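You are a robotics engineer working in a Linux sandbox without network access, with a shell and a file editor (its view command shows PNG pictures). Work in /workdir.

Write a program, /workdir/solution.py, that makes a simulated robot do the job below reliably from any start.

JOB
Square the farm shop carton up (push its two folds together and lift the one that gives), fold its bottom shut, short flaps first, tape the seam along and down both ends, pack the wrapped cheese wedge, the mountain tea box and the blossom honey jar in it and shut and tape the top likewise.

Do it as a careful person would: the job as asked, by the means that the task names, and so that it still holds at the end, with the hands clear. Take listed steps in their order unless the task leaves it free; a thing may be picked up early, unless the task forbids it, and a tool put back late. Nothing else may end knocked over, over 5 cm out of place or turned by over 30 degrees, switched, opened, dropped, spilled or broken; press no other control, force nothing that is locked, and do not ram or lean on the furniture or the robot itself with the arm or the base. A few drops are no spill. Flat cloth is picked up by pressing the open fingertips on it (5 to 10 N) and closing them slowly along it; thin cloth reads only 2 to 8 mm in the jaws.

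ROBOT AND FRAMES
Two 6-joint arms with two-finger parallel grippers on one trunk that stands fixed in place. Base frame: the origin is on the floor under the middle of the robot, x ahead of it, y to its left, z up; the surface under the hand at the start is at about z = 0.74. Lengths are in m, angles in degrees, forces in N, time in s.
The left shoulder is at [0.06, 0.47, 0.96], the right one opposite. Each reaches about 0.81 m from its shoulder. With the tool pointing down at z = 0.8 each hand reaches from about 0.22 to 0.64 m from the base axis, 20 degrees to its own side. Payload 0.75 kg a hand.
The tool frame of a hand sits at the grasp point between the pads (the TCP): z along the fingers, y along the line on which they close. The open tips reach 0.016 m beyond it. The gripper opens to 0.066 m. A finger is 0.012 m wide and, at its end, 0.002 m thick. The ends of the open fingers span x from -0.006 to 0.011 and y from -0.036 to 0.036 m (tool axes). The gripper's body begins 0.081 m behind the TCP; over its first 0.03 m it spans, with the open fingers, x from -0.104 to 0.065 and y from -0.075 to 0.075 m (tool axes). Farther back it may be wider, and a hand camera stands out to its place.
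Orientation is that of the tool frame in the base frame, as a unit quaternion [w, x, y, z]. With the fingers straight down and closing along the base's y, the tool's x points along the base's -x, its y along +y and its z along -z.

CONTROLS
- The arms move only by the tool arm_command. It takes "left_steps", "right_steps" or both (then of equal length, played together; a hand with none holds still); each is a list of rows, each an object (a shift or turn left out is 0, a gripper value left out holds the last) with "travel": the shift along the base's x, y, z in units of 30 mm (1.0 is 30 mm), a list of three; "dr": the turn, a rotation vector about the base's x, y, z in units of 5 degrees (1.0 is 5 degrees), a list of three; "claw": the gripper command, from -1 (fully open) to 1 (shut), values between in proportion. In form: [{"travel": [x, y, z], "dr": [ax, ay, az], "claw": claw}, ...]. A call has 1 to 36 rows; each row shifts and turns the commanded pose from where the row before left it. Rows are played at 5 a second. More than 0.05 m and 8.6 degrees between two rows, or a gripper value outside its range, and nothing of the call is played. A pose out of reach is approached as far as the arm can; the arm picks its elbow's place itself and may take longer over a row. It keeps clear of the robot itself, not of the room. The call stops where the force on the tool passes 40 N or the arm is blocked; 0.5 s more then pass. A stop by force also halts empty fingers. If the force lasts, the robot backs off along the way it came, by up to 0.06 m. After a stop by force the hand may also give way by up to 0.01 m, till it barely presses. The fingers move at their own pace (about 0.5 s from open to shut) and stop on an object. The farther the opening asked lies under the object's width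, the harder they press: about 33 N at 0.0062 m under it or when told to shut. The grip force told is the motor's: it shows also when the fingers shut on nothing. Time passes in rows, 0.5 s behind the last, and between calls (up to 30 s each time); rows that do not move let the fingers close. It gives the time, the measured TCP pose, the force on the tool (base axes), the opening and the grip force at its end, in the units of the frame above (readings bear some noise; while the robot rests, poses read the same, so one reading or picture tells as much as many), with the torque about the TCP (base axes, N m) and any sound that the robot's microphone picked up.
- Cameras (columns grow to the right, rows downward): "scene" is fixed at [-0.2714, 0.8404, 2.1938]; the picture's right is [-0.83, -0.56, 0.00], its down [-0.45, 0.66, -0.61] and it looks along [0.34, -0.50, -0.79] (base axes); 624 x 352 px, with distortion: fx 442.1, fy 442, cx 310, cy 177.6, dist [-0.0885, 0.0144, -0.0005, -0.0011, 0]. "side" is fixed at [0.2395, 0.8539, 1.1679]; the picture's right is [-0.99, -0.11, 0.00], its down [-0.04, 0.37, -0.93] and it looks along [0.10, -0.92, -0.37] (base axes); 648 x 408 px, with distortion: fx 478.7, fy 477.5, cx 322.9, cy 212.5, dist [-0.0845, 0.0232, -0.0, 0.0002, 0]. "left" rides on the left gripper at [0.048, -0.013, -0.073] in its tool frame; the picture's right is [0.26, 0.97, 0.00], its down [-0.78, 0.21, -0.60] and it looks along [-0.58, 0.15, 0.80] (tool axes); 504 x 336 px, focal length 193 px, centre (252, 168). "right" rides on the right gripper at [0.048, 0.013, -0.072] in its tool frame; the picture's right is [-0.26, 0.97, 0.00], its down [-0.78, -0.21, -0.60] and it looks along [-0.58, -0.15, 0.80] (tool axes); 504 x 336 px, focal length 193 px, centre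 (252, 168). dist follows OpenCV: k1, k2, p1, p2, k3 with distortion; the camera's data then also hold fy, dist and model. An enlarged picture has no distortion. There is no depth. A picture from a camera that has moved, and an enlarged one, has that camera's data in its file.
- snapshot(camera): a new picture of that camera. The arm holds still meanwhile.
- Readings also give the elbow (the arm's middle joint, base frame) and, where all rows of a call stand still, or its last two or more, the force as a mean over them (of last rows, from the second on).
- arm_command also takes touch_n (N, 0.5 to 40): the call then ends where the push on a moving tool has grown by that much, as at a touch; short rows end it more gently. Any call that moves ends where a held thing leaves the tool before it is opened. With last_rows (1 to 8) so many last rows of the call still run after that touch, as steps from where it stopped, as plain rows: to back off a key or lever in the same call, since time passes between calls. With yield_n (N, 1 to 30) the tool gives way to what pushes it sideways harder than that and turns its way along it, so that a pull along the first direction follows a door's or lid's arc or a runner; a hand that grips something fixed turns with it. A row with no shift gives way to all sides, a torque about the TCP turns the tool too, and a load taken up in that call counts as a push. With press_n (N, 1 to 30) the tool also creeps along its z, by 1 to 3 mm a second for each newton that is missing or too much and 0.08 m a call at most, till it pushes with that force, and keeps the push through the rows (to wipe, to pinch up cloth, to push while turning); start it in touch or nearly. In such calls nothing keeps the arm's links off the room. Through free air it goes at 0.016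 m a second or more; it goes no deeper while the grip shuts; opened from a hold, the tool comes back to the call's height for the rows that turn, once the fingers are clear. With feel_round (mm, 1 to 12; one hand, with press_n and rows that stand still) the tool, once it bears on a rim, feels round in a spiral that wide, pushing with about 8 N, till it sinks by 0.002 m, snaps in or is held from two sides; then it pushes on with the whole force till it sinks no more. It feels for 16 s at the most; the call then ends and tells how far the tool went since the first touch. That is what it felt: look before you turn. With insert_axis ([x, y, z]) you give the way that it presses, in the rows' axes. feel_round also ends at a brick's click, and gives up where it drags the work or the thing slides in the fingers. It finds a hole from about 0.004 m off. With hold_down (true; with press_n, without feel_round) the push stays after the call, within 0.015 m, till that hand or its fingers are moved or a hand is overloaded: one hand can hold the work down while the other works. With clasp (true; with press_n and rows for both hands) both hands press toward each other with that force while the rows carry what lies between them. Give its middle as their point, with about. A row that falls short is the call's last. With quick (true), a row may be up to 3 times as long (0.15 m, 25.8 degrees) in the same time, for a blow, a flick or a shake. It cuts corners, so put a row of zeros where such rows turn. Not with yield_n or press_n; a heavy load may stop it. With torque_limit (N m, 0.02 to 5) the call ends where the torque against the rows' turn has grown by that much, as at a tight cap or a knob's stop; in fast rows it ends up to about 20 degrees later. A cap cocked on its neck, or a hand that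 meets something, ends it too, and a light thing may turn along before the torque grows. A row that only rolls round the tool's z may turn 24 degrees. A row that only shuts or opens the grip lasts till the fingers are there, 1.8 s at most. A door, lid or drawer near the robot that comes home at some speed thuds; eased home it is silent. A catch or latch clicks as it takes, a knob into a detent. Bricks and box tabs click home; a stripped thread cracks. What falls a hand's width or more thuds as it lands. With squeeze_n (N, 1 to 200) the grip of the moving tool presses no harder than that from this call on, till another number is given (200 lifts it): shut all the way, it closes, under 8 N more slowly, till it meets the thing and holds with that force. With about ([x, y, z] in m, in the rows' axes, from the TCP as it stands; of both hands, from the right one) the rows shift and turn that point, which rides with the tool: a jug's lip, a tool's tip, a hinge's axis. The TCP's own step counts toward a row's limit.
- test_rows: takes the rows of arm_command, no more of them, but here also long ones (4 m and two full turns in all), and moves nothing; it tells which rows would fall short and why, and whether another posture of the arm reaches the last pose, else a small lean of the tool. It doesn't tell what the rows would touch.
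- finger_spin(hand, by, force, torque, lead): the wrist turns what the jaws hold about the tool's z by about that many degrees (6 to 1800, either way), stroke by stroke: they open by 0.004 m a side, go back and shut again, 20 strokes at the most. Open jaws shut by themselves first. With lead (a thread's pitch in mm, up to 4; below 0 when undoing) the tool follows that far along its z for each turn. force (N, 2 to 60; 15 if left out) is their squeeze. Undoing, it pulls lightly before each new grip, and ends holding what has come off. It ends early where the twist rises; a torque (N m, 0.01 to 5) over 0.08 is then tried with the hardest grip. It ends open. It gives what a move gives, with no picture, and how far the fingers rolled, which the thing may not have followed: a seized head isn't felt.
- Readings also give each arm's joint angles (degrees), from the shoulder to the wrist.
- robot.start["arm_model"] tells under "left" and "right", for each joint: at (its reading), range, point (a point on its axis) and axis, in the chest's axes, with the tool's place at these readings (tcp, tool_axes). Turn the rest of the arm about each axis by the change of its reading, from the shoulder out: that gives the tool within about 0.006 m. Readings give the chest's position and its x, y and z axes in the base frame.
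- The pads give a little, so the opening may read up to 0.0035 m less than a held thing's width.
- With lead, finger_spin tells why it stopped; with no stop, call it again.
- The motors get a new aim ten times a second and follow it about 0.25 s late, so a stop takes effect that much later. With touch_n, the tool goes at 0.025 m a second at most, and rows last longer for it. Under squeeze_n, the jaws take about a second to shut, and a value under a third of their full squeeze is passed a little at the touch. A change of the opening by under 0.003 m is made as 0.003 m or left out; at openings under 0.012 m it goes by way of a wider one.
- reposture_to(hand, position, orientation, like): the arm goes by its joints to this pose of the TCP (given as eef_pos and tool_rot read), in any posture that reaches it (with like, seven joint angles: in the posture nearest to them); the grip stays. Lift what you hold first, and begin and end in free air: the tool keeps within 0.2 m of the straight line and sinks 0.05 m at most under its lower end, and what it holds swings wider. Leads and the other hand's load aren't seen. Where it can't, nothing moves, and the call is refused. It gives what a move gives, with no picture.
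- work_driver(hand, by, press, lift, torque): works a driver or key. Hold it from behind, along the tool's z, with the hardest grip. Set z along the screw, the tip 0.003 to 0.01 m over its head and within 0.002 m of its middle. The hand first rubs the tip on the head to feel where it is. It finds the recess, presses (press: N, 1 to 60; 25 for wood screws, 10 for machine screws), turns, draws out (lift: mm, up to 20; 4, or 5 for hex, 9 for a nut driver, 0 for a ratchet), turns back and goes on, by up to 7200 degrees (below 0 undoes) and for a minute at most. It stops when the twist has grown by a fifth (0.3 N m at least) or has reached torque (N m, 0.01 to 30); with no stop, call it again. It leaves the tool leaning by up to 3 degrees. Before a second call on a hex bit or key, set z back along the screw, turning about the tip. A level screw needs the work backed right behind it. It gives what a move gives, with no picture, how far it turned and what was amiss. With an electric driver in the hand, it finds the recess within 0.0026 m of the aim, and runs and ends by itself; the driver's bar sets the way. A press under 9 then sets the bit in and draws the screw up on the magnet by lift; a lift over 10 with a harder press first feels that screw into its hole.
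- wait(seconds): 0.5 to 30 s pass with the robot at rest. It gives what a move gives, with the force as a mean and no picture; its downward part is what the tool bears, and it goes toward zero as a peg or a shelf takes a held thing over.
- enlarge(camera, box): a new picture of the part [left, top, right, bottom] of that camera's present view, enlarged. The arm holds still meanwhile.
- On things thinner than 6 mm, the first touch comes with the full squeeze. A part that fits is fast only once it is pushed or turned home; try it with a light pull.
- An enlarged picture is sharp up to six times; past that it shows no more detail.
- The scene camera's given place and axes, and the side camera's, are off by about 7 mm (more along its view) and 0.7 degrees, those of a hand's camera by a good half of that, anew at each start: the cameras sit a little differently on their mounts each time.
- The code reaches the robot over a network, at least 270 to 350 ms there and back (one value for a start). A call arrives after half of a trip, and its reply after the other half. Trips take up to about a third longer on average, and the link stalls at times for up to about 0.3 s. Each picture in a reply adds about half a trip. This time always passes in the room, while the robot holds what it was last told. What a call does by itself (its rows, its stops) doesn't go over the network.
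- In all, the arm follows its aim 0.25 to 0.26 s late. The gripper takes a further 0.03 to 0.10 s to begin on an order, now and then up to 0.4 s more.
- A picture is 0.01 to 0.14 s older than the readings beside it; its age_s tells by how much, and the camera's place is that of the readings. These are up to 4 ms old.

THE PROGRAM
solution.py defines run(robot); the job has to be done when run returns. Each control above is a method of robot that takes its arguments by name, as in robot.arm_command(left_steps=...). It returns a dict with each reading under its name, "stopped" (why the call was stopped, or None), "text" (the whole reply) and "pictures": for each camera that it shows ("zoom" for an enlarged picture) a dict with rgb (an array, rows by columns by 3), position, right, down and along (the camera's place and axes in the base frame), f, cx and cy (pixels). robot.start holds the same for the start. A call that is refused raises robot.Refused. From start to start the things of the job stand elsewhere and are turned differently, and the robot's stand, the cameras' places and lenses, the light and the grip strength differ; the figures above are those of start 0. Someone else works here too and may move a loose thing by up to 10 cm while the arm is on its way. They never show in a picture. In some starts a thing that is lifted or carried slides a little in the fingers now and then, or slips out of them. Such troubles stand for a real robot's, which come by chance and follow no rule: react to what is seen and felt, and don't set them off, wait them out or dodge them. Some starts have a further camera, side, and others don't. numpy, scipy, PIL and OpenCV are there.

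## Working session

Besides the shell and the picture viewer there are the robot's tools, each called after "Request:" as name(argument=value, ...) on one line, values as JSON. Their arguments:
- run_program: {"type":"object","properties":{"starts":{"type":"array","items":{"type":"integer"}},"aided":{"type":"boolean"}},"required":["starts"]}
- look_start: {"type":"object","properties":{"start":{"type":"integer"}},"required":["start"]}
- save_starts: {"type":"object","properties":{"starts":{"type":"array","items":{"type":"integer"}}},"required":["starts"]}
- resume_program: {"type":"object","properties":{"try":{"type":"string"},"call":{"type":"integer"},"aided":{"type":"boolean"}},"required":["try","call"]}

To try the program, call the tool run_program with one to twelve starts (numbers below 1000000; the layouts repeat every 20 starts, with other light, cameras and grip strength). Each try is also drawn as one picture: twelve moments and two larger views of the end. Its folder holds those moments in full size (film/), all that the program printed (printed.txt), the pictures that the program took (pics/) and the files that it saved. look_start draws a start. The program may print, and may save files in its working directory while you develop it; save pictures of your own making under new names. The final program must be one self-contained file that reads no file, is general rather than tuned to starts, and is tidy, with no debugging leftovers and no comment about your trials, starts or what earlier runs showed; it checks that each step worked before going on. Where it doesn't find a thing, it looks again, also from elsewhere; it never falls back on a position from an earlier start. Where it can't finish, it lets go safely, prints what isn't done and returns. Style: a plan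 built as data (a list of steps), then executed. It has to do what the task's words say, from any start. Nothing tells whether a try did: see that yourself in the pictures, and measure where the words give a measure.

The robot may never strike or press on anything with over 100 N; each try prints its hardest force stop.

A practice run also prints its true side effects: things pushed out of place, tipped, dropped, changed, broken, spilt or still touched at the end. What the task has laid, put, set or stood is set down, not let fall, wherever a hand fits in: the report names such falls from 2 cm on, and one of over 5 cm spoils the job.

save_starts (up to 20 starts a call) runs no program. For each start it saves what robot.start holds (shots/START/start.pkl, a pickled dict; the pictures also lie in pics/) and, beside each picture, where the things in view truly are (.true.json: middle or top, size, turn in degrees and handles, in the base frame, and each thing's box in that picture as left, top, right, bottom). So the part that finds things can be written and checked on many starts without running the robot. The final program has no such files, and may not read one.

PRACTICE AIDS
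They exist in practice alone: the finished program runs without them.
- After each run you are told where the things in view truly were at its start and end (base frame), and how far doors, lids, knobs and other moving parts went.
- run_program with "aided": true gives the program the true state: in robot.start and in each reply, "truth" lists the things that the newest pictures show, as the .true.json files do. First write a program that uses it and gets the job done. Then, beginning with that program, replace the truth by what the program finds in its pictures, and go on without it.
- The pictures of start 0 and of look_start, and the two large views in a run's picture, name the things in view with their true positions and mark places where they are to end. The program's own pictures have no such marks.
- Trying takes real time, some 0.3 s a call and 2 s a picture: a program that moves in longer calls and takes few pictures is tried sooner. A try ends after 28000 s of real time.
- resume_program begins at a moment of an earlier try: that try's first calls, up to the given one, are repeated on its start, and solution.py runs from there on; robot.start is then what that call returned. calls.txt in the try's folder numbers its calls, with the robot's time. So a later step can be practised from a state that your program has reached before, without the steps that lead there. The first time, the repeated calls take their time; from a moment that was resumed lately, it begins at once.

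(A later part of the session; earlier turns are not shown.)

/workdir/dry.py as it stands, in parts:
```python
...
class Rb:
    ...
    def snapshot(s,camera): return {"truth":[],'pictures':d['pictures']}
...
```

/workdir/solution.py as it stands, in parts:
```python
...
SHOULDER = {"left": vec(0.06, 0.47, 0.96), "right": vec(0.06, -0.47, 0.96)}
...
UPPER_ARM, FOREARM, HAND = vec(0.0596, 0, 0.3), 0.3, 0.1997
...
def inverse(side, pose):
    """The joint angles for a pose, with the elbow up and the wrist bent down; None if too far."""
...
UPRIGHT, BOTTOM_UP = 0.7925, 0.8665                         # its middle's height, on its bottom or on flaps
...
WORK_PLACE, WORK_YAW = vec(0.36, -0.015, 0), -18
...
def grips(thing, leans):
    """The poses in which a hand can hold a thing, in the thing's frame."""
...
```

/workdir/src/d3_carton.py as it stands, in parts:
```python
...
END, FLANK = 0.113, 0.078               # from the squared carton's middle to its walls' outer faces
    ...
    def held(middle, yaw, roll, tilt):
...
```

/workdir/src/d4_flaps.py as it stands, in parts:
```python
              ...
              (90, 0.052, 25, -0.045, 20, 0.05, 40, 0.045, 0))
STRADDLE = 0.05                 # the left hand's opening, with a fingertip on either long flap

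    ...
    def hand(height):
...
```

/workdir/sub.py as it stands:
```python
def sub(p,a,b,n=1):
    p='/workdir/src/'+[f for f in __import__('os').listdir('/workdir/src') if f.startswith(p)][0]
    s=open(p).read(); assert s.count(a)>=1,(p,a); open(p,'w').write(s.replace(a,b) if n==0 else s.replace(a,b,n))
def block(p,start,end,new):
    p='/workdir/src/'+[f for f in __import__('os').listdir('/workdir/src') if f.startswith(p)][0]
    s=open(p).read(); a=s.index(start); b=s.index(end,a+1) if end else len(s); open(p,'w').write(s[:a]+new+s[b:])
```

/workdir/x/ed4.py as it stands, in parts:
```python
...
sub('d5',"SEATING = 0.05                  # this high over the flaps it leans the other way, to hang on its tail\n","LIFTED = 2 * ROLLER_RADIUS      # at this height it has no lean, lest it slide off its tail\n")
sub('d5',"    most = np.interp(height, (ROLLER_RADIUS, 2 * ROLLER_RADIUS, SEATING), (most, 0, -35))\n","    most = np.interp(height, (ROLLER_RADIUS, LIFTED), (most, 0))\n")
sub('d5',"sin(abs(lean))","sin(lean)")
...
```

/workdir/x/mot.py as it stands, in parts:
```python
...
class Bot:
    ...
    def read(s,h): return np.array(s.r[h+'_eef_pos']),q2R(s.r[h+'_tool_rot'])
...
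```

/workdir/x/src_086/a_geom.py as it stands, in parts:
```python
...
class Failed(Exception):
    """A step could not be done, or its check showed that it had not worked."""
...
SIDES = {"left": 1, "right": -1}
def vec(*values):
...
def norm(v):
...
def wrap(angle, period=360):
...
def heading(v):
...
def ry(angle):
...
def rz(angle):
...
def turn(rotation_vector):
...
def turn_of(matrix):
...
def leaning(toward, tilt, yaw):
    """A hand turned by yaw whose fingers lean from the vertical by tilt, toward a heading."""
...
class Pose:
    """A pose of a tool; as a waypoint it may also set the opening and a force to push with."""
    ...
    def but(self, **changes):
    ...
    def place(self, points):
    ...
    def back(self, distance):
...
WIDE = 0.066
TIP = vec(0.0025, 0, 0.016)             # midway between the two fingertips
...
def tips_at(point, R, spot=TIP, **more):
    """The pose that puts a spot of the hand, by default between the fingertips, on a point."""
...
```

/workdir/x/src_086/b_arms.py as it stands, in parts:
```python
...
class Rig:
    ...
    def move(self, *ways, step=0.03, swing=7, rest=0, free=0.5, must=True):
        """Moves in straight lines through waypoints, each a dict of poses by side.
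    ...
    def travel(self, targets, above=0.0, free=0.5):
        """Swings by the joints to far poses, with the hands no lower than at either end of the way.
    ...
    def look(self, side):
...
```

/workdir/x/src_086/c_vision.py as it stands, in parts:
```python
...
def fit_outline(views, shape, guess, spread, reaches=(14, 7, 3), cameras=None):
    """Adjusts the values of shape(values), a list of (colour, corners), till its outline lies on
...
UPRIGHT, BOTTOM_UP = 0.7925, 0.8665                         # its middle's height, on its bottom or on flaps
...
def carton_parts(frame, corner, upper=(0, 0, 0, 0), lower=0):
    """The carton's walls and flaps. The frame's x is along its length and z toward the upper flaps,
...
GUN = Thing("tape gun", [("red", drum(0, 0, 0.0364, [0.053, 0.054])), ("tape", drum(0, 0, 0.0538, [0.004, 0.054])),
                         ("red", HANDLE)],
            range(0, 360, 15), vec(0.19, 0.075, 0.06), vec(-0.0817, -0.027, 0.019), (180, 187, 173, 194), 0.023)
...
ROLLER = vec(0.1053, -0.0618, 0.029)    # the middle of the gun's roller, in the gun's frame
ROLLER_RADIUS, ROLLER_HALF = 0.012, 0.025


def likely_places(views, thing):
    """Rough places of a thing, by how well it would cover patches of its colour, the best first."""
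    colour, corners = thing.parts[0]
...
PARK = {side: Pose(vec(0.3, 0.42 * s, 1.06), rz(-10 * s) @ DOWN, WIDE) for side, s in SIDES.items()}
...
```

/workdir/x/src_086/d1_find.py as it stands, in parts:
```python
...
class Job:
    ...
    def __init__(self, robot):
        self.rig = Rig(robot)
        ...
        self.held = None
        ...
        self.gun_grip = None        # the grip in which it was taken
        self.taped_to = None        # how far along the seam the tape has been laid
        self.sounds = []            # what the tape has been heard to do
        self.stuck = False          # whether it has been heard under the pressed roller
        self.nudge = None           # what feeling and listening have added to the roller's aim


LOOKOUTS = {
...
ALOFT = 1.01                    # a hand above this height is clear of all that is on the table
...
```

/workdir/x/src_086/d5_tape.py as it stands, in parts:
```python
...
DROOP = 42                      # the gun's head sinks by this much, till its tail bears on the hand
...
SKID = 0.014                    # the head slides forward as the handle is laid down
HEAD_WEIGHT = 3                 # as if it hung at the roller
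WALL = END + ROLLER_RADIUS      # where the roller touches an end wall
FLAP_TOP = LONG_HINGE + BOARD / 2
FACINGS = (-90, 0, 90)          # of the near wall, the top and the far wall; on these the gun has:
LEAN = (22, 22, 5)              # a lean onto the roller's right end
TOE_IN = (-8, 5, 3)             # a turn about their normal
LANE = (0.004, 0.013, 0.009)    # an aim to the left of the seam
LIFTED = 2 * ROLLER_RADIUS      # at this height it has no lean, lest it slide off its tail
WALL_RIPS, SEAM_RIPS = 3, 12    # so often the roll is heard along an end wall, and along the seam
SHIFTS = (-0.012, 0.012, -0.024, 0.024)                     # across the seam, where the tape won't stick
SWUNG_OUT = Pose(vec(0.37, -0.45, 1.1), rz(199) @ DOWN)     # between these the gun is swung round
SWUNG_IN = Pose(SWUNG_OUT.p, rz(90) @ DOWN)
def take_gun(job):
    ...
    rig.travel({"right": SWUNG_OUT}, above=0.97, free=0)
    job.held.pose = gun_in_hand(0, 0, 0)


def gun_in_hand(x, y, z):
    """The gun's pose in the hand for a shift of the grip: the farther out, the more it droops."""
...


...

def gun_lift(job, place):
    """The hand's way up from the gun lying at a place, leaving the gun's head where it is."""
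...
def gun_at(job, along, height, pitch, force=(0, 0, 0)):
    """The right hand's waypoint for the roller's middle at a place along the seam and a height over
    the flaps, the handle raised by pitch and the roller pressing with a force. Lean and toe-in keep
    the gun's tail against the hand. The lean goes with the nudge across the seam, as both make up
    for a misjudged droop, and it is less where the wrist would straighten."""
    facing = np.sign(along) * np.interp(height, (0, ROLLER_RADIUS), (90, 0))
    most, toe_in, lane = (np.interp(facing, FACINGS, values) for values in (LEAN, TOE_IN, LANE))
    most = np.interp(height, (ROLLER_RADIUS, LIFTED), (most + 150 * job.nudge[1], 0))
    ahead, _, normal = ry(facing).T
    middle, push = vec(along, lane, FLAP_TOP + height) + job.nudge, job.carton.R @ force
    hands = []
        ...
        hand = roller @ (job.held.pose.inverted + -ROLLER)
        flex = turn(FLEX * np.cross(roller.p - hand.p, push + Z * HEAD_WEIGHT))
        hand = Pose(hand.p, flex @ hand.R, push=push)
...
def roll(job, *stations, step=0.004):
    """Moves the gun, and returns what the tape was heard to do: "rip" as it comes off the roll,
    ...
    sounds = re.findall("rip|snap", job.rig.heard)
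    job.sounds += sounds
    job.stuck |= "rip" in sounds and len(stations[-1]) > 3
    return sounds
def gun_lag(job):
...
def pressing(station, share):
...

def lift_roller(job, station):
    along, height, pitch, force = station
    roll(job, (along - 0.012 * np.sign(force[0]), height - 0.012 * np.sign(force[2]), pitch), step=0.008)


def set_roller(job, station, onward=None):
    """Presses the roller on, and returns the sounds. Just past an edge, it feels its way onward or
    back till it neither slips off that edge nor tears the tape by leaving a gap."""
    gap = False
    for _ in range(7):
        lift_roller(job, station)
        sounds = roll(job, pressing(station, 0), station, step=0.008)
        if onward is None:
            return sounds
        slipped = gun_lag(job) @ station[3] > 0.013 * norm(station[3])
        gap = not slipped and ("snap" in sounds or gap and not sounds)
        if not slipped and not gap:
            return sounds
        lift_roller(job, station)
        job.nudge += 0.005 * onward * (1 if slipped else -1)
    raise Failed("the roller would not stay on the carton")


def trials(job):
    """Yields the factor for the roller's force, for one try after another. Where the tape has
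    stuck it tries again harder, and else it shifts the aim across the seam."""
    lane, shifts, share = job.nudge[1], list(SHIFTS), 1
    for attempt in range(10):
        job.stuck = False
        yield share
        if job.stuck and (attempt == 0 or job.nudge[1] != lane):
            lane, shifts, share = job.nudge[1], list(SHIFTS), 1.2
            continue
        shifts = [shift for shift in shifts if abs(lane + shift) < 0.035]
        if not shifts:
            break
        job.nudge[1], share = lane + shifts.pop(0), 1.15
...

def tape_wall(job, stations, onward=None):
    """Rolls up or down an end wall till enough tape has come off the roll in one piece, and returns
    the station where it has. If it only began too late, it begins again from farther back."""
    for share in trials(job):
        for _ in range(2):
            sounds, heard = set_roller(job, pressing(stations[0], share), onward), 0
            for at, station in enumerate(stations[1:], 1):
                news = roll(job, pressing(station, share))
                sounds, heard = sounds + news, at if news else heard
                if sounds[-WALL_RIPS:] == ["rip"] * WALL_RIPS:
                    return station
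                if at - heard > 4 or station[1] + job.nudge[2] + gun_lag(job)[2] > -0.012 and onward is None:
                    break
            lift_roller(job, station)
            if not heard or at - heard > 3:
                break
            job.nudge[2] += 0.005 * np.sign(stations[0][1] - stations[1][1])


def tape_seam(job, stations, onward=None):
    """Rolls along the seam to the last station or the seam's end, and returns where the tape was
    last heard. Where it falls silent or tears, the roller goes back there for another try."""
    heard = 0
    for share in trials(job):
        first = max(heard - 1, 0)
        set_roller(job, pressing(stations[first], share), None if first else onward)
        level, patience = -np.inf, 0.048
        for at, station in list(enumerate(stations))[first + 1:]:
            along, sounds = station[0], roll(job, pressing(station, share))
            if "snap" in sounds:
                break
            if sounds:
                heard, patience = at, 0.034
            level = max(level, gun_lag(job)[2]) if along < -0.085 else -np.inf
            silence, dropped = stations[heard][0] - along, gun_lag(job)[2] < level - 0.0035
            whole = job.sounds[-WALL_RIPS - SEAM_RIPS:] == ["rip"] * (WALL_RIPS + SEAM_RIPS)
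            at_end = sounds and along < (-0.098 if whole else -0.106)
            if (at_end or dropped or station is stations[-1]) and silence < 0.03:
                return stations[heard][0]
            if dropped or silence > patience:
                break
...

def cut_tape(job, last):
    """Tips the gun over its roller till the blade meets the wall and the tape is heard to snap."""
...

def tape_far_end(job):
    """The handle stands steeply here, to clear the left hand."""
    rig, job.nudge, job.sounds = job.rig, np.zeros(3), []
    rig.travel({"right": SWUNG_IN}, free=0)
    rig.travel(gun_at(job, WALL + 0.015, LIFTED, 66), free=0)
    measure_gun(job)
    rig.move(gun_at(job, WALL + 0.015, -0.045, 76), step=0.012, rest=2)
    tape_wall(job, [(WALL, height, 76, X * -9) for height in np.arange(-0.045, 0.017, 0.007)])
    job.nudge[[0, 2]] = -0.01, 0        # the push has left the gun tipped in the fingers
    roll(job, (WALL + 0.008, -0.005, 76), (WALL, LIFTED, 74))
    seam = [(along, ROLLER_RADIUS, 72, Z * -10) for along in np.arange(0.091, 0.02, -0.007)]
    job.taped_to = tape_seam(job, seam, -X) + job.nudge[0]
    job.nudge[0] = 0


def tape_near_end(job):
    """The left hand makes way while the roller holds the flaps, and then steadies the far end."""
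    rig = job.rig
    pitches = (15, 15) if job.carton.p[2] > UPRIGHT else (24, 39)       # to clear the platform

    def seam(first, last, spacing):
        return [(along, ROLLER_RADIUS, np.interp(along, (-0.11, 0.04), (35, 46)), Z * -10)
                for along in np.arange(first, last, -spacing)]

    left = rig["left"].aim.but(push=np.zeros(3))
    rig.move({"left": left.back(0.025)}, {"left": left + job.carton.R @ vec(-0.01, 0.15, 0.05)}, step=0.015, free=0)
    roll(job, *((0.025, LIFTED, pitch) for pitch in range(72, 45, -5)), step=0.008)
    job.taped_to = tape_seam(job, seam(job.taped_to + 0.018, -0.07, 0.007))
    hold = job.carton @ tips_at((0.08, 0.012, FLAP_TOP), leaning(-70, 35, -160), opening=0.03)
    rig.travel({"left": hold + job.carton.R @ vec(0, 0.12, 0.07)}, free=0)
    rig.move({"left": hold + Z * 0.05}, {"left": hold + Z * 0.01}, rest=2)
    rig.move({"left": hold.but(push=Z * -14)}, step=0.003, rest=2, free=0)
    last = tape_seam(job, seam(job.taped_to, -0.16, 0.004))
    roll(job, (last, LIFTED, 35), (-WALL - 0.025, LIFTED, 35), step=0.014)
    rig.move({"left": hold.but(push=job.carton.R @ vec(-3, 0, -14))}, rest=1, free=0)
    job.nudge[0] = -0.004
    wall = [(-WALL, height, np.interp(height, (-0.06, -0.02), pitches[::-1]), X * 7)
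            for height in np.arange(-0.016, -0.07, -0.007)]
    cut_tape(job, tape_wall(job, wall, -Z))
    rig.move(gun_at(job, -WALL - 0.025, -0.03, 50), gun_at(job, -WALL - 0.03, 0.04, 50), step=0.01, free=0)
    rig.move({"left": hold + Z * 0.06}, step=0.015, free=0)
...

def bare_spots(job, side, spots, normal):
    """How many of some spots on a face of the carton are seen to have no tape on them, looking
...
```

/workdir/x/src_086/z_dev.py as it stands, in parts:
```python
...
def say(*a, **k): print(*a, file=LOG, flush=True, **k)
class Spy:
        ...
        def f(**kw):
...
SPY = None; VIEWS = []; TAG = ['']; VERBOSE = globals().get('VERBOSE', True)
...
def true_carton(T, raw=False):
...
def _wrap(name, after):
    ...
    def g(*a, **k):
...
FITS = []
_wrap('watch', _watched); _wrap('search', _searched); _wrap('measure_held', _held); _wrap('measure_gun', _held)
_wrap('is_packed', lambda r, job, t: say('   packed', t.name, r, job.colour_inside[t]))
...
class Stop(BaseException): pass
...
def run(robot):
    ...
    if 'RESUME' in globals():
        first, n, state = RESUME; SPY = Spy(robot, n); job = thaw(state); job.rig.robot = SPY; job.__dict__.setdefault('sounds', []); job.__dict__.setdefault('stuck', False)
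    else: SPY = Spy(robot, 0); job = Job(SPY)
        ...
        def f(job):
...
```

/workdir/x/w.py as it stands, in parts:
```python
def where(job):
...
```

```bash
cd /workdir; cp -r src x/src_087; cat > x/e41.py <<'EOF'
from sub import *
sub('d5','''HEAD_WEIGHT = 3                 # as if it hung at the roller
''','')
sub('d5','''LEAN = (22, 22, 5) ''','''LEAN = (22, 18, 5) ''')
sub('d5','TOE_IN = (-8, 5, 3) ','TOE_IN = (-8, 3, 3) ')
sub('d5','''WALL_RIPS, SEAM_RIPS = 3, 12    # so often the roll is heard along an end wall, and along the seam
SHIFTS = (-0.012, 0.012, -0.024, 0.024)                     # across the seam, where the tape won't stick
''','''WALL_RIPS = 3                   # so often the roll is heard along an end wall
SHIFTS = (-0.01, 0.01, -0.02, 0.02)                         # across the seam, where the tape won't stick
''')
sub('d5','''    job.held.pose = gun_in_hand(0, 0, 0)
''','''    job.gun_seat = np.zeros(6)
    job.held.pose = gun_in_hand(job.gun_seat)
''')
block('d5','def gun_in_hand','def gun_lift','''def gun_in_hand(seat):
    """The gun's pose in the hand, for its shift in the fingers and its turn about its own axes."""
    pose = Pose(seat[:3] + X * 0.01, ry(-DROOP)) @ grips(GUN, [0])[0].inverted
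    return Pose(np.zeros(3), turn(pose.R @ seat[3:])) @ pose


def see_gun(job):
    """The gun's pose in the hand and the carton's pose. The right camera sees the gun's handle, the
    left one its roll and the carton's sides, though not how far along the seam that stands."""
    def gun(seat):
        return [(colour, (views[1].tool @ gun_in_hand(seat)).place(corners)) for colour, corners in HELD_GUN]

    def carton(values):
        return job.carton @ Pose(vec(0, *values[:2]), rz(values[2]))

    views = [job.rig.look(side) for side in SIDES]
    for view in views:
        view.known[:] = True
    fit = max((fit_outline(views, gun, guess, (0.008, 0.0015, 0.005, 5, 3, 5), (25, 12, 6, 3))
               for guess in (job.gun_seat, job.gun_seat + (0, 0, 0.01, 0, 4, 0))), key=lambda fit: fit.matched.sum())
    if fit.matched[1] < 0.2 * fit.in_sight[1]:
        raise Failed("the tape gun is not in the hand as it should be")
    job.gun_seat = fit.values
    fit = fit_outline(views[:1], lambda values: carton_parts(carton(values), 90, [90] * 4, 90), np.zeros(3),
                      (0.008, 0.002, 2))
    return gun_in_hand(job.gun_seat), carton(fit.values * (1, 0, 1) * (fit.support > 0.4))


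def measure_gun(job):
    """Renews what is known of the gun and the carton, while the roller does not press."""
    job.held.pose, job.carton = see_gun(job)
    job.rig["right"].contact = job.held.pose.place(ROLLER)
    job.nudge, job.trim = np.zeros(3), np.zeros(3)


def see_roller(job, station):
    """How far the roller is seen to be from a station."""
    gun, carton = see_gun(job)
    ends = (carton.inverted @ job.rig["right"].pose @ gun).place(ROLLER + np.outer((-1, 1), Z * ROLLER_HALF))
    touching = np.where(station[3], ends[(ends @ station[3]).argmax()], ends.mean(0))
    return touching - vec(station[0], 0, FLAP_TOP + station[1]) - job.nudge


''')
sub('d5','''Lean and toe-in keep
    the gun's tail against the hand. The lean goes with the nudge across the seam, as both make up
    for a misjudged droop, and it is less where the wrist would straighten."""''','''Lean and toe-in keep
    the gun's tail against the hand; the lean is less where the wrist would straighten."""''')
sub('d5','(most + 150 * job.nudge[1], 0))','(most, 0))')
sub('d5','FLAP_TOP + height) + job.nudge, job.carton.R @ force','FLAP_TOP + height) + job.nudge + job.trim, job.carton.R @ force')
sub('d5','push + Z * HEAD_WEIGHT))','push))')
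block('d5','def lift_roller','def trials','''def lift_roller(job, station):
    along, height, pitch, force = station
    roll(job, (along - 0.012 * np.sign(force[0]), height - 0.007 * np.sign(force[2]), pitch), step=0.008)


def guide_roller(job, station):
    """Slides the pressed roller till it is seen to be at a station, and returns the sounds."""
    sounds = []
    for _ in range(3):
        miss = see_roller(job, station) * (station[3] == 0)
        job.trim -= np.clip(miss, -0.015, 0.015)
        if norm(miss) < 0.005:
            break
        sounds += roll(job, station)
    return sounds


def set_roller(job, station, onward=None):
    """Presses the roller on, and returns the sounds. Just past an edge, it feels its way onward or
    back till it neither slips off that edge nor tears the tape by leaving a gap."""
    gap = False
    for _ in range(7):
        lift_roller(job, station)
        sounds = roll(job, pressing(station, 0), station, step=0.008)
        if onward is None:
            return sounds
        slipped = gun_lag(job) @ station[3] > 0.013 * norm(station[3])
        gap = not slipped and ("snap" in sounds or gap and not sounds)
        if not slipped and not gap:
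            return sounds
        lift_roller(job, station)
        job.nudge += 0.005 * onward * (1 if slipped else -1)
    raise Failed("the roller would not stay on the carton")


''')
block('d5','def tape_wall','def cut_tape','''def tape_wall(job, stations, onward=None):
    """Rolls up or down an end wall till enough tape has come off the roll in one piece, and returns
    the station where it has. If it only began too late, it begins again from farther back."""
    for share in trials(job):
        for _ in range(2):
            first = pressing(stations[0], share)
            sounds, heard = (set_roller(job, first, onward) + guide_roller(job, first))[-1:], 0
            for at, station in enumerate(stations[1:], 1):
                news = roll(job, pressing(station, share))
                sounds, heard = sounds + news, at if news else heard
                if sounds[-WALL_RIPS:] == ["rip"] * WALL_RIPS:
                    return station
                if at - heard > 4:
                    break
            lift_roller(job, station)
            if not heard or at - heard > 3:
                break
            job.nudge[2] += 0.005 * np.sign(stations[0][1] - stations[1][1])


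def tape_seam(job, stations, onward=None, watched=True):
    """Rolls along the seam to the last station or the seam's end, and returns where the tape was
    last heard. Where it falls silent or tears, the roller goes back there for another try."""
    heard = 0
    for share in trials(job):
        first = max(heard - 1, 0)
        set_roller(job, pressing(stations[first], share), None if first else onward)
        if watched:
            guide_roller(job, pressing(stations[first], share))
        level, patience = -np.inf, 0.048
        for at, station in list(enumerate(stations))[first + 1:]:
            along, sounds = station[0], roll(job, pressing(station, share))
            if "snap" in sounds:
                break
            if sounds:
                heard, patience = at, 0.034
            level = max(level, gun_lag(job)[2]) if along < -0.085 else -np.inf
            silence, dropped = stations[heard][0] - along, gun_lag(job)[2] < level - 0.0035
            at_end = sounds and along < -0.085 and along + see_roller(job, station)[0] < -0.085
            if (at_end or dropped or station is stations[-1]) and silence < 0.03:
                return stations[heard][0]
            if dropped or silence > patience:
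                break
        lift_roller(job, station)


''')
block('d5','def tape_far_end','def bare_spots','''def tape_far_end(job):
    """The handle stands steeply here, to clear the left hand."""
    rig, job.nudge, job.trim = job.rig, np.zeros(3), np.zeros(3)
    rig.travel({"right": SWUNG_IN}, free=0)
    rig.travel(gun_at(job, WALL + 0.015, LIFTED, 72), free=0)
    measure_gun(job)
    rig.move(gun_at(job, WALL + 0.015, -0.046, 76), step=0.012, rest=2)
    last = tape_wall(job, [(WALL, height, 76, X * -9) for height in np.arange(-0.046, -0.003, 0.006)])
    pushed = see_roller(job, last)[0]
    roll(job, (WALL + pushed - 0.004, last[1], 76))
    job.carton += job.carton.R @ X * pushed
    measure_gun(job)
    roll(job, (WALL + 0.002, 0.006, 75), (END + 0.002, 0.019, 73))
    seam = [(along, ROLLER_RADIUS, 72, Z * -10) for along in np.arange(0.1, 0.02, -0.007)]
    job.taped_to = tape_seam(job, seam, -X) + job.nudge[0]
    job.nudge[0] = 0


def tape_near_end(job):
    """The left hand makes way while the tape holds the flaps, and then steadies the carton from
    behind the gun."""
    rig = job.rig
    pitches = (15, 15) if job.carton.p[2] > UPRIGHT else (24, 39)       # to clear the platform

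    def seam(first, last, spacing):
        return [(along, ROLLER_RADIUS, np.interp(along, (-0.11, 0.04), (35, 46)), Z * -10)
                for along in np.arange(first, last, -spacing)]

    left = rig["left"].aim.but(push=np.zeros(3))
    rig.move({"left": left.back(0.025)}, {"left": left + job.carton.R @ vec(-0.01, 0.15, 0.05)}, step=0.015, free=0)
    roll(job, *((0.025, LIFTED, pitch) for pitch in range(72, 45, -5)), step=0.008)
    job.taped_to = tape_seam(job, seam(job.taped_to + 0.018, -0.07, 0.007), watched=False)
    hold = job.carton @ tips_at((0.015, 0.02, FLAP_TOP), leaning(-111, 42, 188), TIP - Y * WIDE / 2, opening=WIDE)
    rig.travel({"left": hold + job.carton.R @ vec(0.03, 0.12, 0.07)}, free=0)
    rig.move({"left": hold + job.carton.R @ vec(0.02, 0, 0.04)}, {"left": hold + Z * 0.01}, rest=2)
    rig.move({"left": hold.but(push=Z * -14)}, step=0.003, rest=2, free=0)
    last = tape_seam(job, seam(job.taped_to, -0.16, 0.004))
    roll(job, (last, 0.019, 35))
    measure_gun(job)
    roll(job, (-END, 0.019, 35), (-WALL - 0.008, 0.008, 30), step=0.008)
    rig.move({"left": hold.but(push=job.carton.R @ vec(-3, 0, -14))}, rest=1, free=0)
    wall = [(-WALL, height, np.interp(height, (-0.06, -0.02), pitches[::-1]), X * 7)
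            for height in np.arange(-0.014, -0.07, -0.007)]
    cut_tape(job, tape_wall(job, wall, -Z))
    rig.move(gun_at(job, -WALL - 0.025, -0.03, 50), gun_at(job, -WALL - 0.03, 0.04, 50), step=0.01, free=0)
    rig.move({"left": hold + Z * 0.06}, step=0.015, free=0)
    rig.travel({"left": PARK["left"]}, above=ALOFT)


''')
sub('d5','''    job.sounds += sounds
''','')
sub('d1','''        self.sounds = []            # what the tape has been heard to do
''','')
sub('d1','''        self.stuck = False          # whether it has been heard under the pressed roller
        self.nudge = None           # what feeling and listening have added to the roller's aim
''','''        self.stuck = False          # whether it has been heard under the pressed roller
        self.nudge = None           # what feeling and listening have added to the roller's goal
        self.trim = None            # what looking has added to its aim
''')
sub('d1','''        self.taped_to = None ''','''        self.gun_seat = None        # how it was last seen to sit in that grip
        self.taped_to = None ''')
sub('c_','''ROLLER_RADIUS, ROLLER_HALF = 0.012, 0.025
''','''ROLLER_RADIUS, ROLLER_HALF = 0.012, 0.025
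LOOSE_TAPE = vec(*((x, y, z) for x, y in ((0.048, 0.0244), (0.0946, -0.0672), (0.1, -0.0728), (0.107, -0.0738))
                   for z in (0.005, 0.053)))
HELD_GUN = [*GUN.parts[1:], ("tape", LOOSE_TAPE)]
''')
sub('d4','STRADDLE = 0.05 ','STRADDLE = 0.06 ')
EOF
PYTHONPATH=. python3 x/e41.py; python3 - <<'EOF'
import sys; sys.argv=['b']
exec(open('build.py').read())
import importlib, solution as S, numpy as np
R=S.leaning(-111,42,188); print(R[2,1], R[:,1])
# pivot sign: does +4 about gun y equal more droop?
a=S.gun_in_hand(np.r_[0,0,0,0,4.,0]); b=S.Pose(np.zeros(3),S.ry(-4))@S.gun_in_hand(np.zeros(6)); print(S.turn_of(a.R@b.R.T))
EOF
sed -n 1,70p dry2.py
```

```text
0.5852348149715909 [ 0.22  -0.781  0.585]
[-0.  0. -0.]
"""kinematic dry run of solution.py with vision replaced by nominal values: python3 dry2.py [starts]"""
import sys,os,pickle,types,numpy as np,time,glob,json
from scipy.spatial.transform import Rotation as Ro
def things(s):
    T={}
    for k in glob.glob(f'/workdir/shots/{s}/**/*.true.json',recursive=True):
        d=json.load(open(k)); d=d if isinstance(d,list) else d.get('things',d)
        for t in d: T[t['name']]=t
    T.setdefault('red tape gun',{'centre':[0.394,-0.536,0.769],'yaw':10.0}); T.setdefault('farm shop carton',{'centre':[.386,-.197,.74],'yaw':-102.6})
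    return T
def dry(st):
    d=pickle.load(open(f'/workdir/shots/{st}/start.pkl','rb')); T=things(st); os.makedirs('/tmp/dry',exist_ok=True); os.chdir('/tmp/dry')
    S=types.ModuleType('S'); sys.modules['S']=S; exec(compile(open('/workdir/solution.py').read(),'solution.py','exec'),S.__dict__)
    W={th:np.r_[T[n]['centre'][:2],T[n]['yaw']] for n,th in(('wrapped cheese wedge',S.CHEESE),('mountain tea box',S.TEA),('blossom honey jar',S.JAR),('red tape gun',S.GUN),('farm shop carton',S.FLAT_CARTON))}
    W[S.GUN][:2]+=(S.rz(W[S.GUN][2])@[.0367,.0098,0])[:2]; c=W[S.FLAT_CARTON]; c[:2]+=(S.rz(c[2])@[.075,0,0])[:2]; c[2]+=90
    S.Rig.look=lambda self,side:types.SimpleNamespace(truth={},tool=self[side].pose,saturation=0,value=0,past_fingers=np.zeros(1),project=lambda p:p)
    def search(views,th,known=None):
        if known is not None: W[th]=np.array(known,float)
        return W[th].copy()
    S.search=search; S.likely_places=lambda v,th:[W[th]]; S.covered=lambda *a:np.zeros(1)
    S.calibrate=lambda rig,v,g:types.SimpleNamespace(values=g,support=1); S.fit_carton=lambda v,sh,g,sp:g[{'centre_carton':3,'square_carton':-1}.get(sys._getframe(2).f_code.co_name,0)]
    seen=set(); S.is_packed=lambda job,t:t in seen or seen.add(t)
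    sb=S.slide_box
    def slide(job,th):
        r=sb(job,th)
        return r
    mv=S.Rig.move
    S.measure_held=S.measure_gun=lambda job:None; S.overlap=lambda *a:1; S.sample=lambda im,p:np.zeros(p.shape[:-1]); cnt=__import__('itertools').count()
    pu=S.pick_up; width=[0.003]
    def pick(job,side,th,*a): width[0]=th.grip_width; S.say('   pick',side,th.name,job.places[th]); r=pu(job,side,th,*a); width[0]=0.003; return r
    S.pick_up=pick
    fd=S.find
    def find(job,*th):
        f=sys._getframe(1)
        if f.f_code.co_name=='slide_box': W[th[0]]=W[th[0]]+f.f_locals['shift']; S.say('   slid',th[0].name,f.f_locals['side'],f.f_locals['tilt'],f.f_locals['shift'])
        return fd(job,*th)
    S.find=find
    lim=np.array([(-170,170),(-100,68),(20,170),(-170,170),(11,122),(-172,172)])
    class Rb:
        Refused=ValueError
        def __init__(s):
            s.r=dict(d,stopped=None,text='chest axes ]] heard: rip snap',clock=0); s.start=dict(s.r); s.bad={}
            s.P={h:S.Pose(np.array(d[h+'_eef_pos']),Ro.from_quat(np.roll(d[h+'_tool_rot'],-1)).as_matrix()) for h in('left','right')}
        def arm_command(s,**k):
            n=max(len(k.get(h+'_steps',[])) for h in('left','right')); bad=set(); gap=1
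            for i in range(n):
              for h in('left','right'):
                if h+'_steps' not in k: continue
                row=k[h+'_steps'][i]; q0=S.inverse(h,s.P[h])
                P=S.Pose(s.P[h].p+0.03*np.array(row.get('travel',[0,0,0])),S.turn(5*np.array(row.get('dr',[0,0,0])))@s.P[h].R); q=S.inverse(h,P)
                if q is None: bad.add(h+' reach'); P=S.raised(h,P,0); q=S.inverse(h,P)
                s.P[h]=P
                for j in np.where((q<lim[:,0])|(q>lim[:,1]))[0]: bad.add('%s q%d=%d'%(h,j+1,round(q[j]/5)*5))
                if np.abs(q-q0).max()>25: bad.add(h+' jump')
                s.r[h+'_eef_pos']=P.p; s.r[h+'_tool_rot']=np.roll(Ro.from_matrix(P.R).as_quat(),1); s.r[h+'_joint angles']=np.insert(q*S.JOINT_SIGN[h],2,0)
                if 'claw' in row: s.r[h+'_grip_width']=max((1-row['claw'])*0.033,width[0])
              gap=min(gap,np.linalg.norm(s.P['left'].place(H)[:,None]-s.P['right'].place(H),axis=2).min())
            if gap<.03: bad.add('gap %.3f'%gap)
            if bad: S.say('   !!! c%d'%(S.SPY.n+1),sorted(bad))
            F=[f.name for f in __import__('traceback').extract_stack()]
            s.r['clock']+=0.2*n+1
            return dict(s.r,text='chest axes ]]'+((' heard: snap' if 'cut_tape' in F else ' heard: rip') if 'roll' in F else ''))
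        def wait(s,**k): return dict(s.r,text='')
    H=np.r_[S.HAND_POINTS[16:],S.block([-.092,-.05],[-.022,.022],[-.1,-.143])]
    S.JOINT_PLAY*=0; S.JOINT_SAG*=0; S.JOINT_GIVE*=0
    t=time.time(); rb=Rb(); S.run(rb); print(st,'cpu %.0f'%(time.time()-t),'clock %.0f'%rb.r['clock'])
    for l in open('log.txt'):
        if l.startswith('=='): cur=l.strip()
        if '!!!' in l or 'FAILED' in l or 'Error' in l or 'slid ' in l or ('pick' in l and '-v' in sys.argv): print('  ',cur[:22],l.strip())
for a in sys.argv[1:]:
```

```bash
cd /workdir; cat > x/w.py <<'EOF'
def true_gun(job):
    SPY.snapshot(camera='scene'); T = SPY.fresh; t = T.get('red tape gun'); k = true_carton(T, True)
    if t is None or k is None: return None, None
    c = np.array(t['centre']); h = np.array(t['handles'][0])
    R0 = (job.rig['right'].pose @ gun_in_hand(job.gun_seat)).R; a = R0 @ vec(.0934, .017, 0); R = Rotation.align_vectors([c - h], [a])[0].as_matrix() @ R0
    u = (c - h) / norm(c - h); R = min((turn(u * k) @ R for k in np.arange(-25, 26, .5)), key=lambda Q: abs(np.degrees(np.arccos(Q[2, 2])) - t['tilt']) + .1 * norm(turn_of(Q @ R.T)))
    return Pose(c - R @ vec(-.0367, -.0098, .029), R), Pose(k[0], rz(wrap(heading(k[1][:, 0]), 180)))
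I = lambda v: ' '.join('%.0f' % x for x in v)
def rel(G): return '%s p%.0f ax %s' % (I(G.place(ROLLER) * 1000 - (0, 0, 52.5)), heading([G.R[0, 0], -G.R[2, 0]]), I(G.R[[0, 2], 2] * 57))
def where(job):
    G, F = true_gun(job)
    if G is None: return '?'
    job_true[:] = G, F
    return '@%s C %s' % (rel(F.inverted @ G), I([*((F.p - job.carton.p) @ F.R * 1000)[:2], wrap(heading(F.R[:, 0]) - heading(job.carton.R[:, 0]))]))
job_true = []
def _seen(r, job):
    n = SPY.n; g = max(FITS[-3:-1], key=lambda f: f.matched.sum()); c = FITS[-1]; w = where(job) if globals().get('WHERE', 1) else ''
    say('  see c%d' % n, I(g.values * ([1000] * 3 + [1] * 3)), '%d/%d %d/%d' % (g.matched[0], g.in_sight[0], g.matched[1], g.in_sight[1]), 'c', I(c.values * (1000, 1000, 1)), '%.2f' % c.support, '|', rel(r[1].inverted @ job.rig['right'].pose @ r[0]), '|', w)
    if job_true:
        with open('gun.pkl', 'ab') as f: pickle.dump(dict(n=n - 1, gun=(job_true[0].p, job_true[0].R), true_carton=(job_true[1].p, job_true[1].R), carton=(job.carton.p, job.carton.R), seat=g.values, push=job.rig['right'].aim.push), f)
_wrap('see_gun', _seen)
NROLL = [0]
def roll(job, *w, step=.004):
    global VERBOSE
    job.rig.heard = ""; VERBOSE = False
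    job.rig.move(*(gun_at(job, *x) for x in w), step=step, swing=step * 500, rest=2, free=0); VERBOSE = True; h = re.findall('rip|snap', job.rig.heard); v = np.hstack(w[-1]); a = job.rig['right']
    job.stuck |= 'rip' in h and len(w[-1]) > 3
    NROLL[0] = 0 if h or len(w) > 1 else NROLL[0] + 1
    if len(v) > 3 or h:
        short = NROLL[0] % 4 or not h and globals().get('WHERE', 1) < 2 and len(w) == 1
        if short: say('.', end='')
        else: say('c%d' % SPY.n, '%.0f %.0f %.0f f%.0f' % ((v[0] + job.nudge[0]) * 1000, job.nudge[1] * 1000, (v[1] + job.nudge[2]) * 1000, norm(v[3:])), 't', I(job.trim * 1000), 'e', I(gun_lag(job) * 1000), 'M%.1f' % SPY.last['right_moment'][1], where(job) if globals().get('WHERE', 1) else '', ''.join(x[0].upper() for x in h))
    return h
EOF
python3 - <<'EOF'
s=open('/workdir/src/z_dev.py').read()
s=s.replace("; _wrap('measure_gun', _held)","").replace("; job.__dict__.setdefault('sounds', []); job.__dict__.setdefault('stuck', False)","; job.__dict__.setdefault('trim', np.zeros(3)); job.__dict__.setdefault('gun_seat', np.zeros(6))")
s=s.replace("return SPY.last","return SPY.last")
open('/workdir/src/z_dev.py','w').write(s)
s=open('/workdir/dry2.py').read()
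s=s.replace("S.measure_held=S.measure_gun=lambda job:None;","S.measure_held=lambda job:None; S.see_gun=lambda job:(job.held.pose,job.carton); S.see_roller=lambda j,s:np.zeros(3);")
open('/workdir/dry2.py','w').write(s)
EOF
python3 build.py; python3 dry2.py 0 4 | grep -v "^The carton is\|^calls\|^Not done\|^Could"; python3 build.py LAST=14 HALT=1 x/w.py @086_start4:8
```

```text
0 cpu 5 clock 993
   == 5 fold the bottom's !!! c91 ['gap 0.027']
   == 8 fold the bottom's !!! c105 ['gap 0.026']
   == 11 tape the bottom' FAILED c163 a move leads out of the arms' reach ['tape_near_end:1916', '_logged_move:2071', 'move:372']
   == 8 fold the bottom's !!! c172 ['gap 0.026']
   == 11 tape the bottom' FAILED c230 a move leads out of the arms' reach ['tape_near_end:1916', '_logged_move:2071', 'move:372']
   == 8 fold the bottom's !!! c239 ['gap 0.026']
   == 11 tape the bottom' FAILED c297 a move leads out of the arms' reach ['tape_near_end:1916', '_logged_move:2071', 'move:372']
4 cpu 5 clock 1022
   == 5 fold the bottom's !!! c102 ['gap 0.027']
   == 8 fold the bottom's !!! c116 ['gap 0.026']
   == 11 tape the bottom' FAILED c174 a move leads out of the arms' reach ['tape_near_end:1916', '_logged_move:2071', 'move:372']
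   == 8 fold the bottom's !!! c183 ['gap 0.026']
   == 11 tape the bottom' FAILED c241 a move leads out of the arms' reach ['tape_near_end:1916', '_logged_move:2071', 'move:372']
   == 8 fold the bottom's !!! c250 ['gap 0.026']
   == 11 tape the bottom' FAILED c308 a move leads out of the arms' reach ['tape_near_end:1916', '_logged_move:2071', 'move:372']
resume 086_start4 call 167
```

```bash
cd /workdir; cat > /tmp/q.py <<'EOF'
import sys; sys.path.insert(0,'/workdir')
import os; os.chdir('/tmp')
from solution import *
for al,hd,tilt,yaw in ((.015,-111,42,188),(.01,-111,45,188),(.01,-105,45,190),(.015,-104,45,192),(.0,-111,45,188),(.01,-111,50,188)):
  for h in (UPRIGHT,BOTTOM_UP):
    C=Pose(WORK_PLACE+Z*h,rz(-18)); hold=C@tips_at((al,.02,FLAP_TOP),leaning(hd,tilt,yaw),TIP-Y*WIDE/2)
    out=[]
    for d in (vec(0,0,0),vec(0,0,.04),vec(0,.03,.03),vec(0,.12,.06)):
        p=hold+C.R@d; out.append('%.3f'%norm(p.back(HAND).p-SHOULDER['left']))
    print(al,hd,tilt,yaw,h,out,inverse('left',hold).round())
EOF
python3 /tmp/q.py
```

```text
0.015 -111 42 188 0.7925 ['0.564', '0.570', '0.557', '0.536'] [-43.  51.  54. -43.  76. 158.]
0.015 -111 42 188 0.8665 ['0.578', '0.589', '0.574', '0.558'] [-43.  47.  46. -42.  84. 150.]
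0.01 -111 45 188 0.7925 ['0.559', '0.564', '0.551', '0.531'] [-43.  50.  57. -47.  76. 161.]
0.01 -111 45 188 0.8665 ['0.571', '0.582', '0.567', '0.552'] [-43.  46.  50. -45.  83. 153.]
0.01 -105 45 190 0.7925 ['0.543', '0.549', '0.535', '0.516'] [-43.  46.  64. -48.  69. 163.]
0.01 -105 45 190 0.8665 ['0.556', '0.567', '0.553', '0.537'] [-43.  42.  58. -46.  76. 155.]
0.015 -104 45 192 0.7925 ['0.546', '0.551', '0.538', '0.519'] [-42.  47.  63. -48.  69. 161.]
0.015 -104 45 192 0.8665 ['0.559', '0.569', '0.555', '0.540'] [-42.  42.  57. -46.  76. 153.]
0.0 -111 45 188 0.7925 ['0.549', '0.555', '0.542', '0.521'] [-43.  48.  61. -47.  74. 162.]
0.0 -111 45 188 0.8665 ['0.562', '0.573', '0.559', '0.543'] [-43.  43.  55. -46.  81. 154.]
0.01 -111 50 188 0.7925 ['0.557', '0.561', '0.549', '0.530'] [-41.  51.  58. -52.  77. 164.]
0.01 -111 50 188 0.8665 ['0.568', '0.578', '0.564', '0.550'] [-41.  46.  52. -50.  83. 156.]
```

```bash
cd /workdir; cat > x/e42.py <<'EOF'
from sub import *
sub('d5','tips_at((0.015, 0.02, FLAP_TOP), leaning(-111, 42, 188)','tips_at((0.01, 0.02, FLAP_TOP), leaning(-106, 45, 188)')
sub('d5','vec(0.03, 0.12, 0.07)}','vec(0, 0.12, 0.07)}')
sub('d5','vec(0.02, 0, 0.04)}','vec(0, 0.02, 0.04)}')
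sub('d5','''    rig.move({"left": hold + Z * 0.06}, step=0.015, free=0)''','''    rig.move({"left": hold.back(0.07)}, step=0.015, free=0)''')
EOF
PYTHONPATH=. python3 x/e42.py; python3 build.py; python3 dry2.py 0 4 | grep -v "^The carton is\|^calls\|^Not done\|^Could"; python3 build.py LAST=14 HALT=1 x/w.py @086_start4:8
```

```text
0 cpu 7 clock 1301
   == 5 fold the bottom's !!! c91 ['gap 0.027']
   == 8 fold the bottom's !!! c105 ['gap 0.026']
4 cpu 6 clock 1331
   == 5 fold the bottom's !!! c102 ['gap 0.027']
   == 8 fold the bottom's !!! c116 ['gap 0.026']
resume 086_start4 call 167
```

Request:
resume_program(try="086_start4", call=167, aided=true)

```text
start 4: the program ran to its end; ended at 813 s after 200 calls; force stops 1, the hardest at 40 N; side effects: parcel back bottom is still touched; parcel front bottom is still touched; parcel gun is still touched; parcel gun does not stay where it was left; picture: runs/088_start4/film.png
truly, at the start (base frame, m): farm shop carton middle [0.299, -0.181, 0.742], turned -84.0 degrees; wrapped cheese wedge middle [0.395, 0.15, 0.76], turned 57.0 degrees; farm shop carton inside top [0.254, -0.186, 0.818], turned -84.0 degrees; mountain tea box middle [0.557, -0.071, 0.76], turned -159.0 degrees; blossom honey jar middle [0.281, 0.178, 0.771], turned -70.0 degrees; farm shop carton back wall middle [0.316, -0.33, 0.751], turned to 178.0 degrees (shut 90.0, open 0.0); farm shop carton back top flap middle [0.404, -0.32, 0.751], turned to 0.0 degrees (shut 90.0, open 0.0); farm shop carton left wall middle [0.295, -0.147, 0.748], turned to 2.0 degrees (shut 90.0, open 0.0); farm shop carton front top flap middle [0.387, -0.171, 0.742], turned to 0.0 degrees (shut 90.0, open 0.0); farm shop carton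 left top flap middle [0.379, -0.137, 0.748], turned to 0.0 degrees (shut 90.0, open 0.0); farm shop carton right wall middle [0.32, -0.365, 0.744], turned to 2.0 degrees (shut 90.0, open 0.0); farm shop carton right top flap middle [0.404, -0.356, 0.744], turned to -0.0 degrees (shut 90.0, open 0.0); farm shop carton back bottom flap middle [0.227, -0.34, 0.751], turned to 0.0 degrees (shut 90.0, open 0.0); farm shop carton left bottom flap middle [0.21, -0.156, 0.748], turned to 0.0 degrees (shut 90.0, open 0.0); farm shop carton front bottom flap middle [0.21, -0.191, 0.742], turned to 0.0 degrees (shut 90.0, open 0.0); farm shop carton right bottom flap middle [0.235, -0.375, 0.744], turned to -0.0 degrees (shut 90.0, open 0.0)
truly, at the end (base frame, m): farm shop carton middle [0.316, -0.097, 0.866], turned -23.0 degrees; wrapped cheese wedge middle [0.578, 0.258, 0.76], turned 0.0 degrees; farm shop carton inside top [0.346, -0.026, 0.911], turned -23.0 degrees; mountain tea box middle [0.577, 0.167, 0.76], turned 180.0 degrees; blossom honey jar middle [0.252, 0.223, 0.771], turned -72.0 degrees; farm shop carton left bottom flap middle [0.275, 0.005, 0.91], turned to 95.3 degrees (shut 90.0, open 0.0); farm shop carton back bottom flap middle [0.354, 0.012, 0.917], turned to 90.4 degrees (shut 90.0, open 0.0); farm shop carton left wall middle [0.239, 0.018, 0.866], turned to 92.4 degrees (shut 90.0, open 0.0); farm shop carton front bottom flap middle [0.331, -0.062, 0.917], turned to 90.4 degrees (shut 90.0, open 0.0); red tape gun middle [0.426, -0.065, 1.061], turned -11.0 degrees; farm shop carton back wall middle [0.369, 0.047, 0.866], turned to 87.6 degrees (shut 90.0, open 0.0); farm shop carton right bottom flap middle [0.41, -0.055, 0.911], turned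 to 93.9 degrees (shut 90.0, open 0.0); farm shop carton left top flap middle [0.239, 0.018, 0.781], turned to -0.0 degrees (shut 90.0, open 0.0); farm shop carton back top flap middle [0.37, 0.049, 0.778], turned to -2.8 degrees (shut 90.0, open 0.0); farm shop carton front top flap middle [0.317, -0.094, 0.778], turned to 4.5 degrees (shut 90.0, open 0.0); farm shop carton right wall middle [0.446, -0.068, 0.866], turned to 92.4 degrees (shut 90.0, open 0.0)
truly, parts that move: farm shop carton back wall turns from 90 (shut) to 0 (open) degrees: 178 at the start, 87.6 to 178 on the way, 87.6 at the end; farm shop carton back top flap turns from 90 (shut) to 0 (open) degrees: 0 at the start, -4.3 to 1.1 on the way, -2.8 at the end; farm shop carton left wall turns from 90 (shut) to 0 (open) degrees: 2 at the start, 2 to 92.4 on the way, 92.4 at the end; farm shop carton front top flap turns from 90 (shut) to 0 (open) degrees: 0 at the start, 0 to 5.4 on the way, 4.5 at the end; farm shop carton left top flap turns from 90 (shut) to 0 (open) degrees: 0 at the start, 0 to 0 on the way, -0 at the end; farm shop carton right wall turns from 90 (shut) to 0 (open) degrees: 2 at the start, 2 to 92.4 on the way, 92.4 at the end; farm shop carton right top flap turns from 90 (shut) to 0 (open) degrees: -0 at the start, -0 to -0 on the way, 0 at the end; farm shop carton back bottom flap turns from 90 (shut) to 0 (open) degrees: 0 at the start, 0 to 90.5 on the way, 90.4 at the end
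calls 367
```

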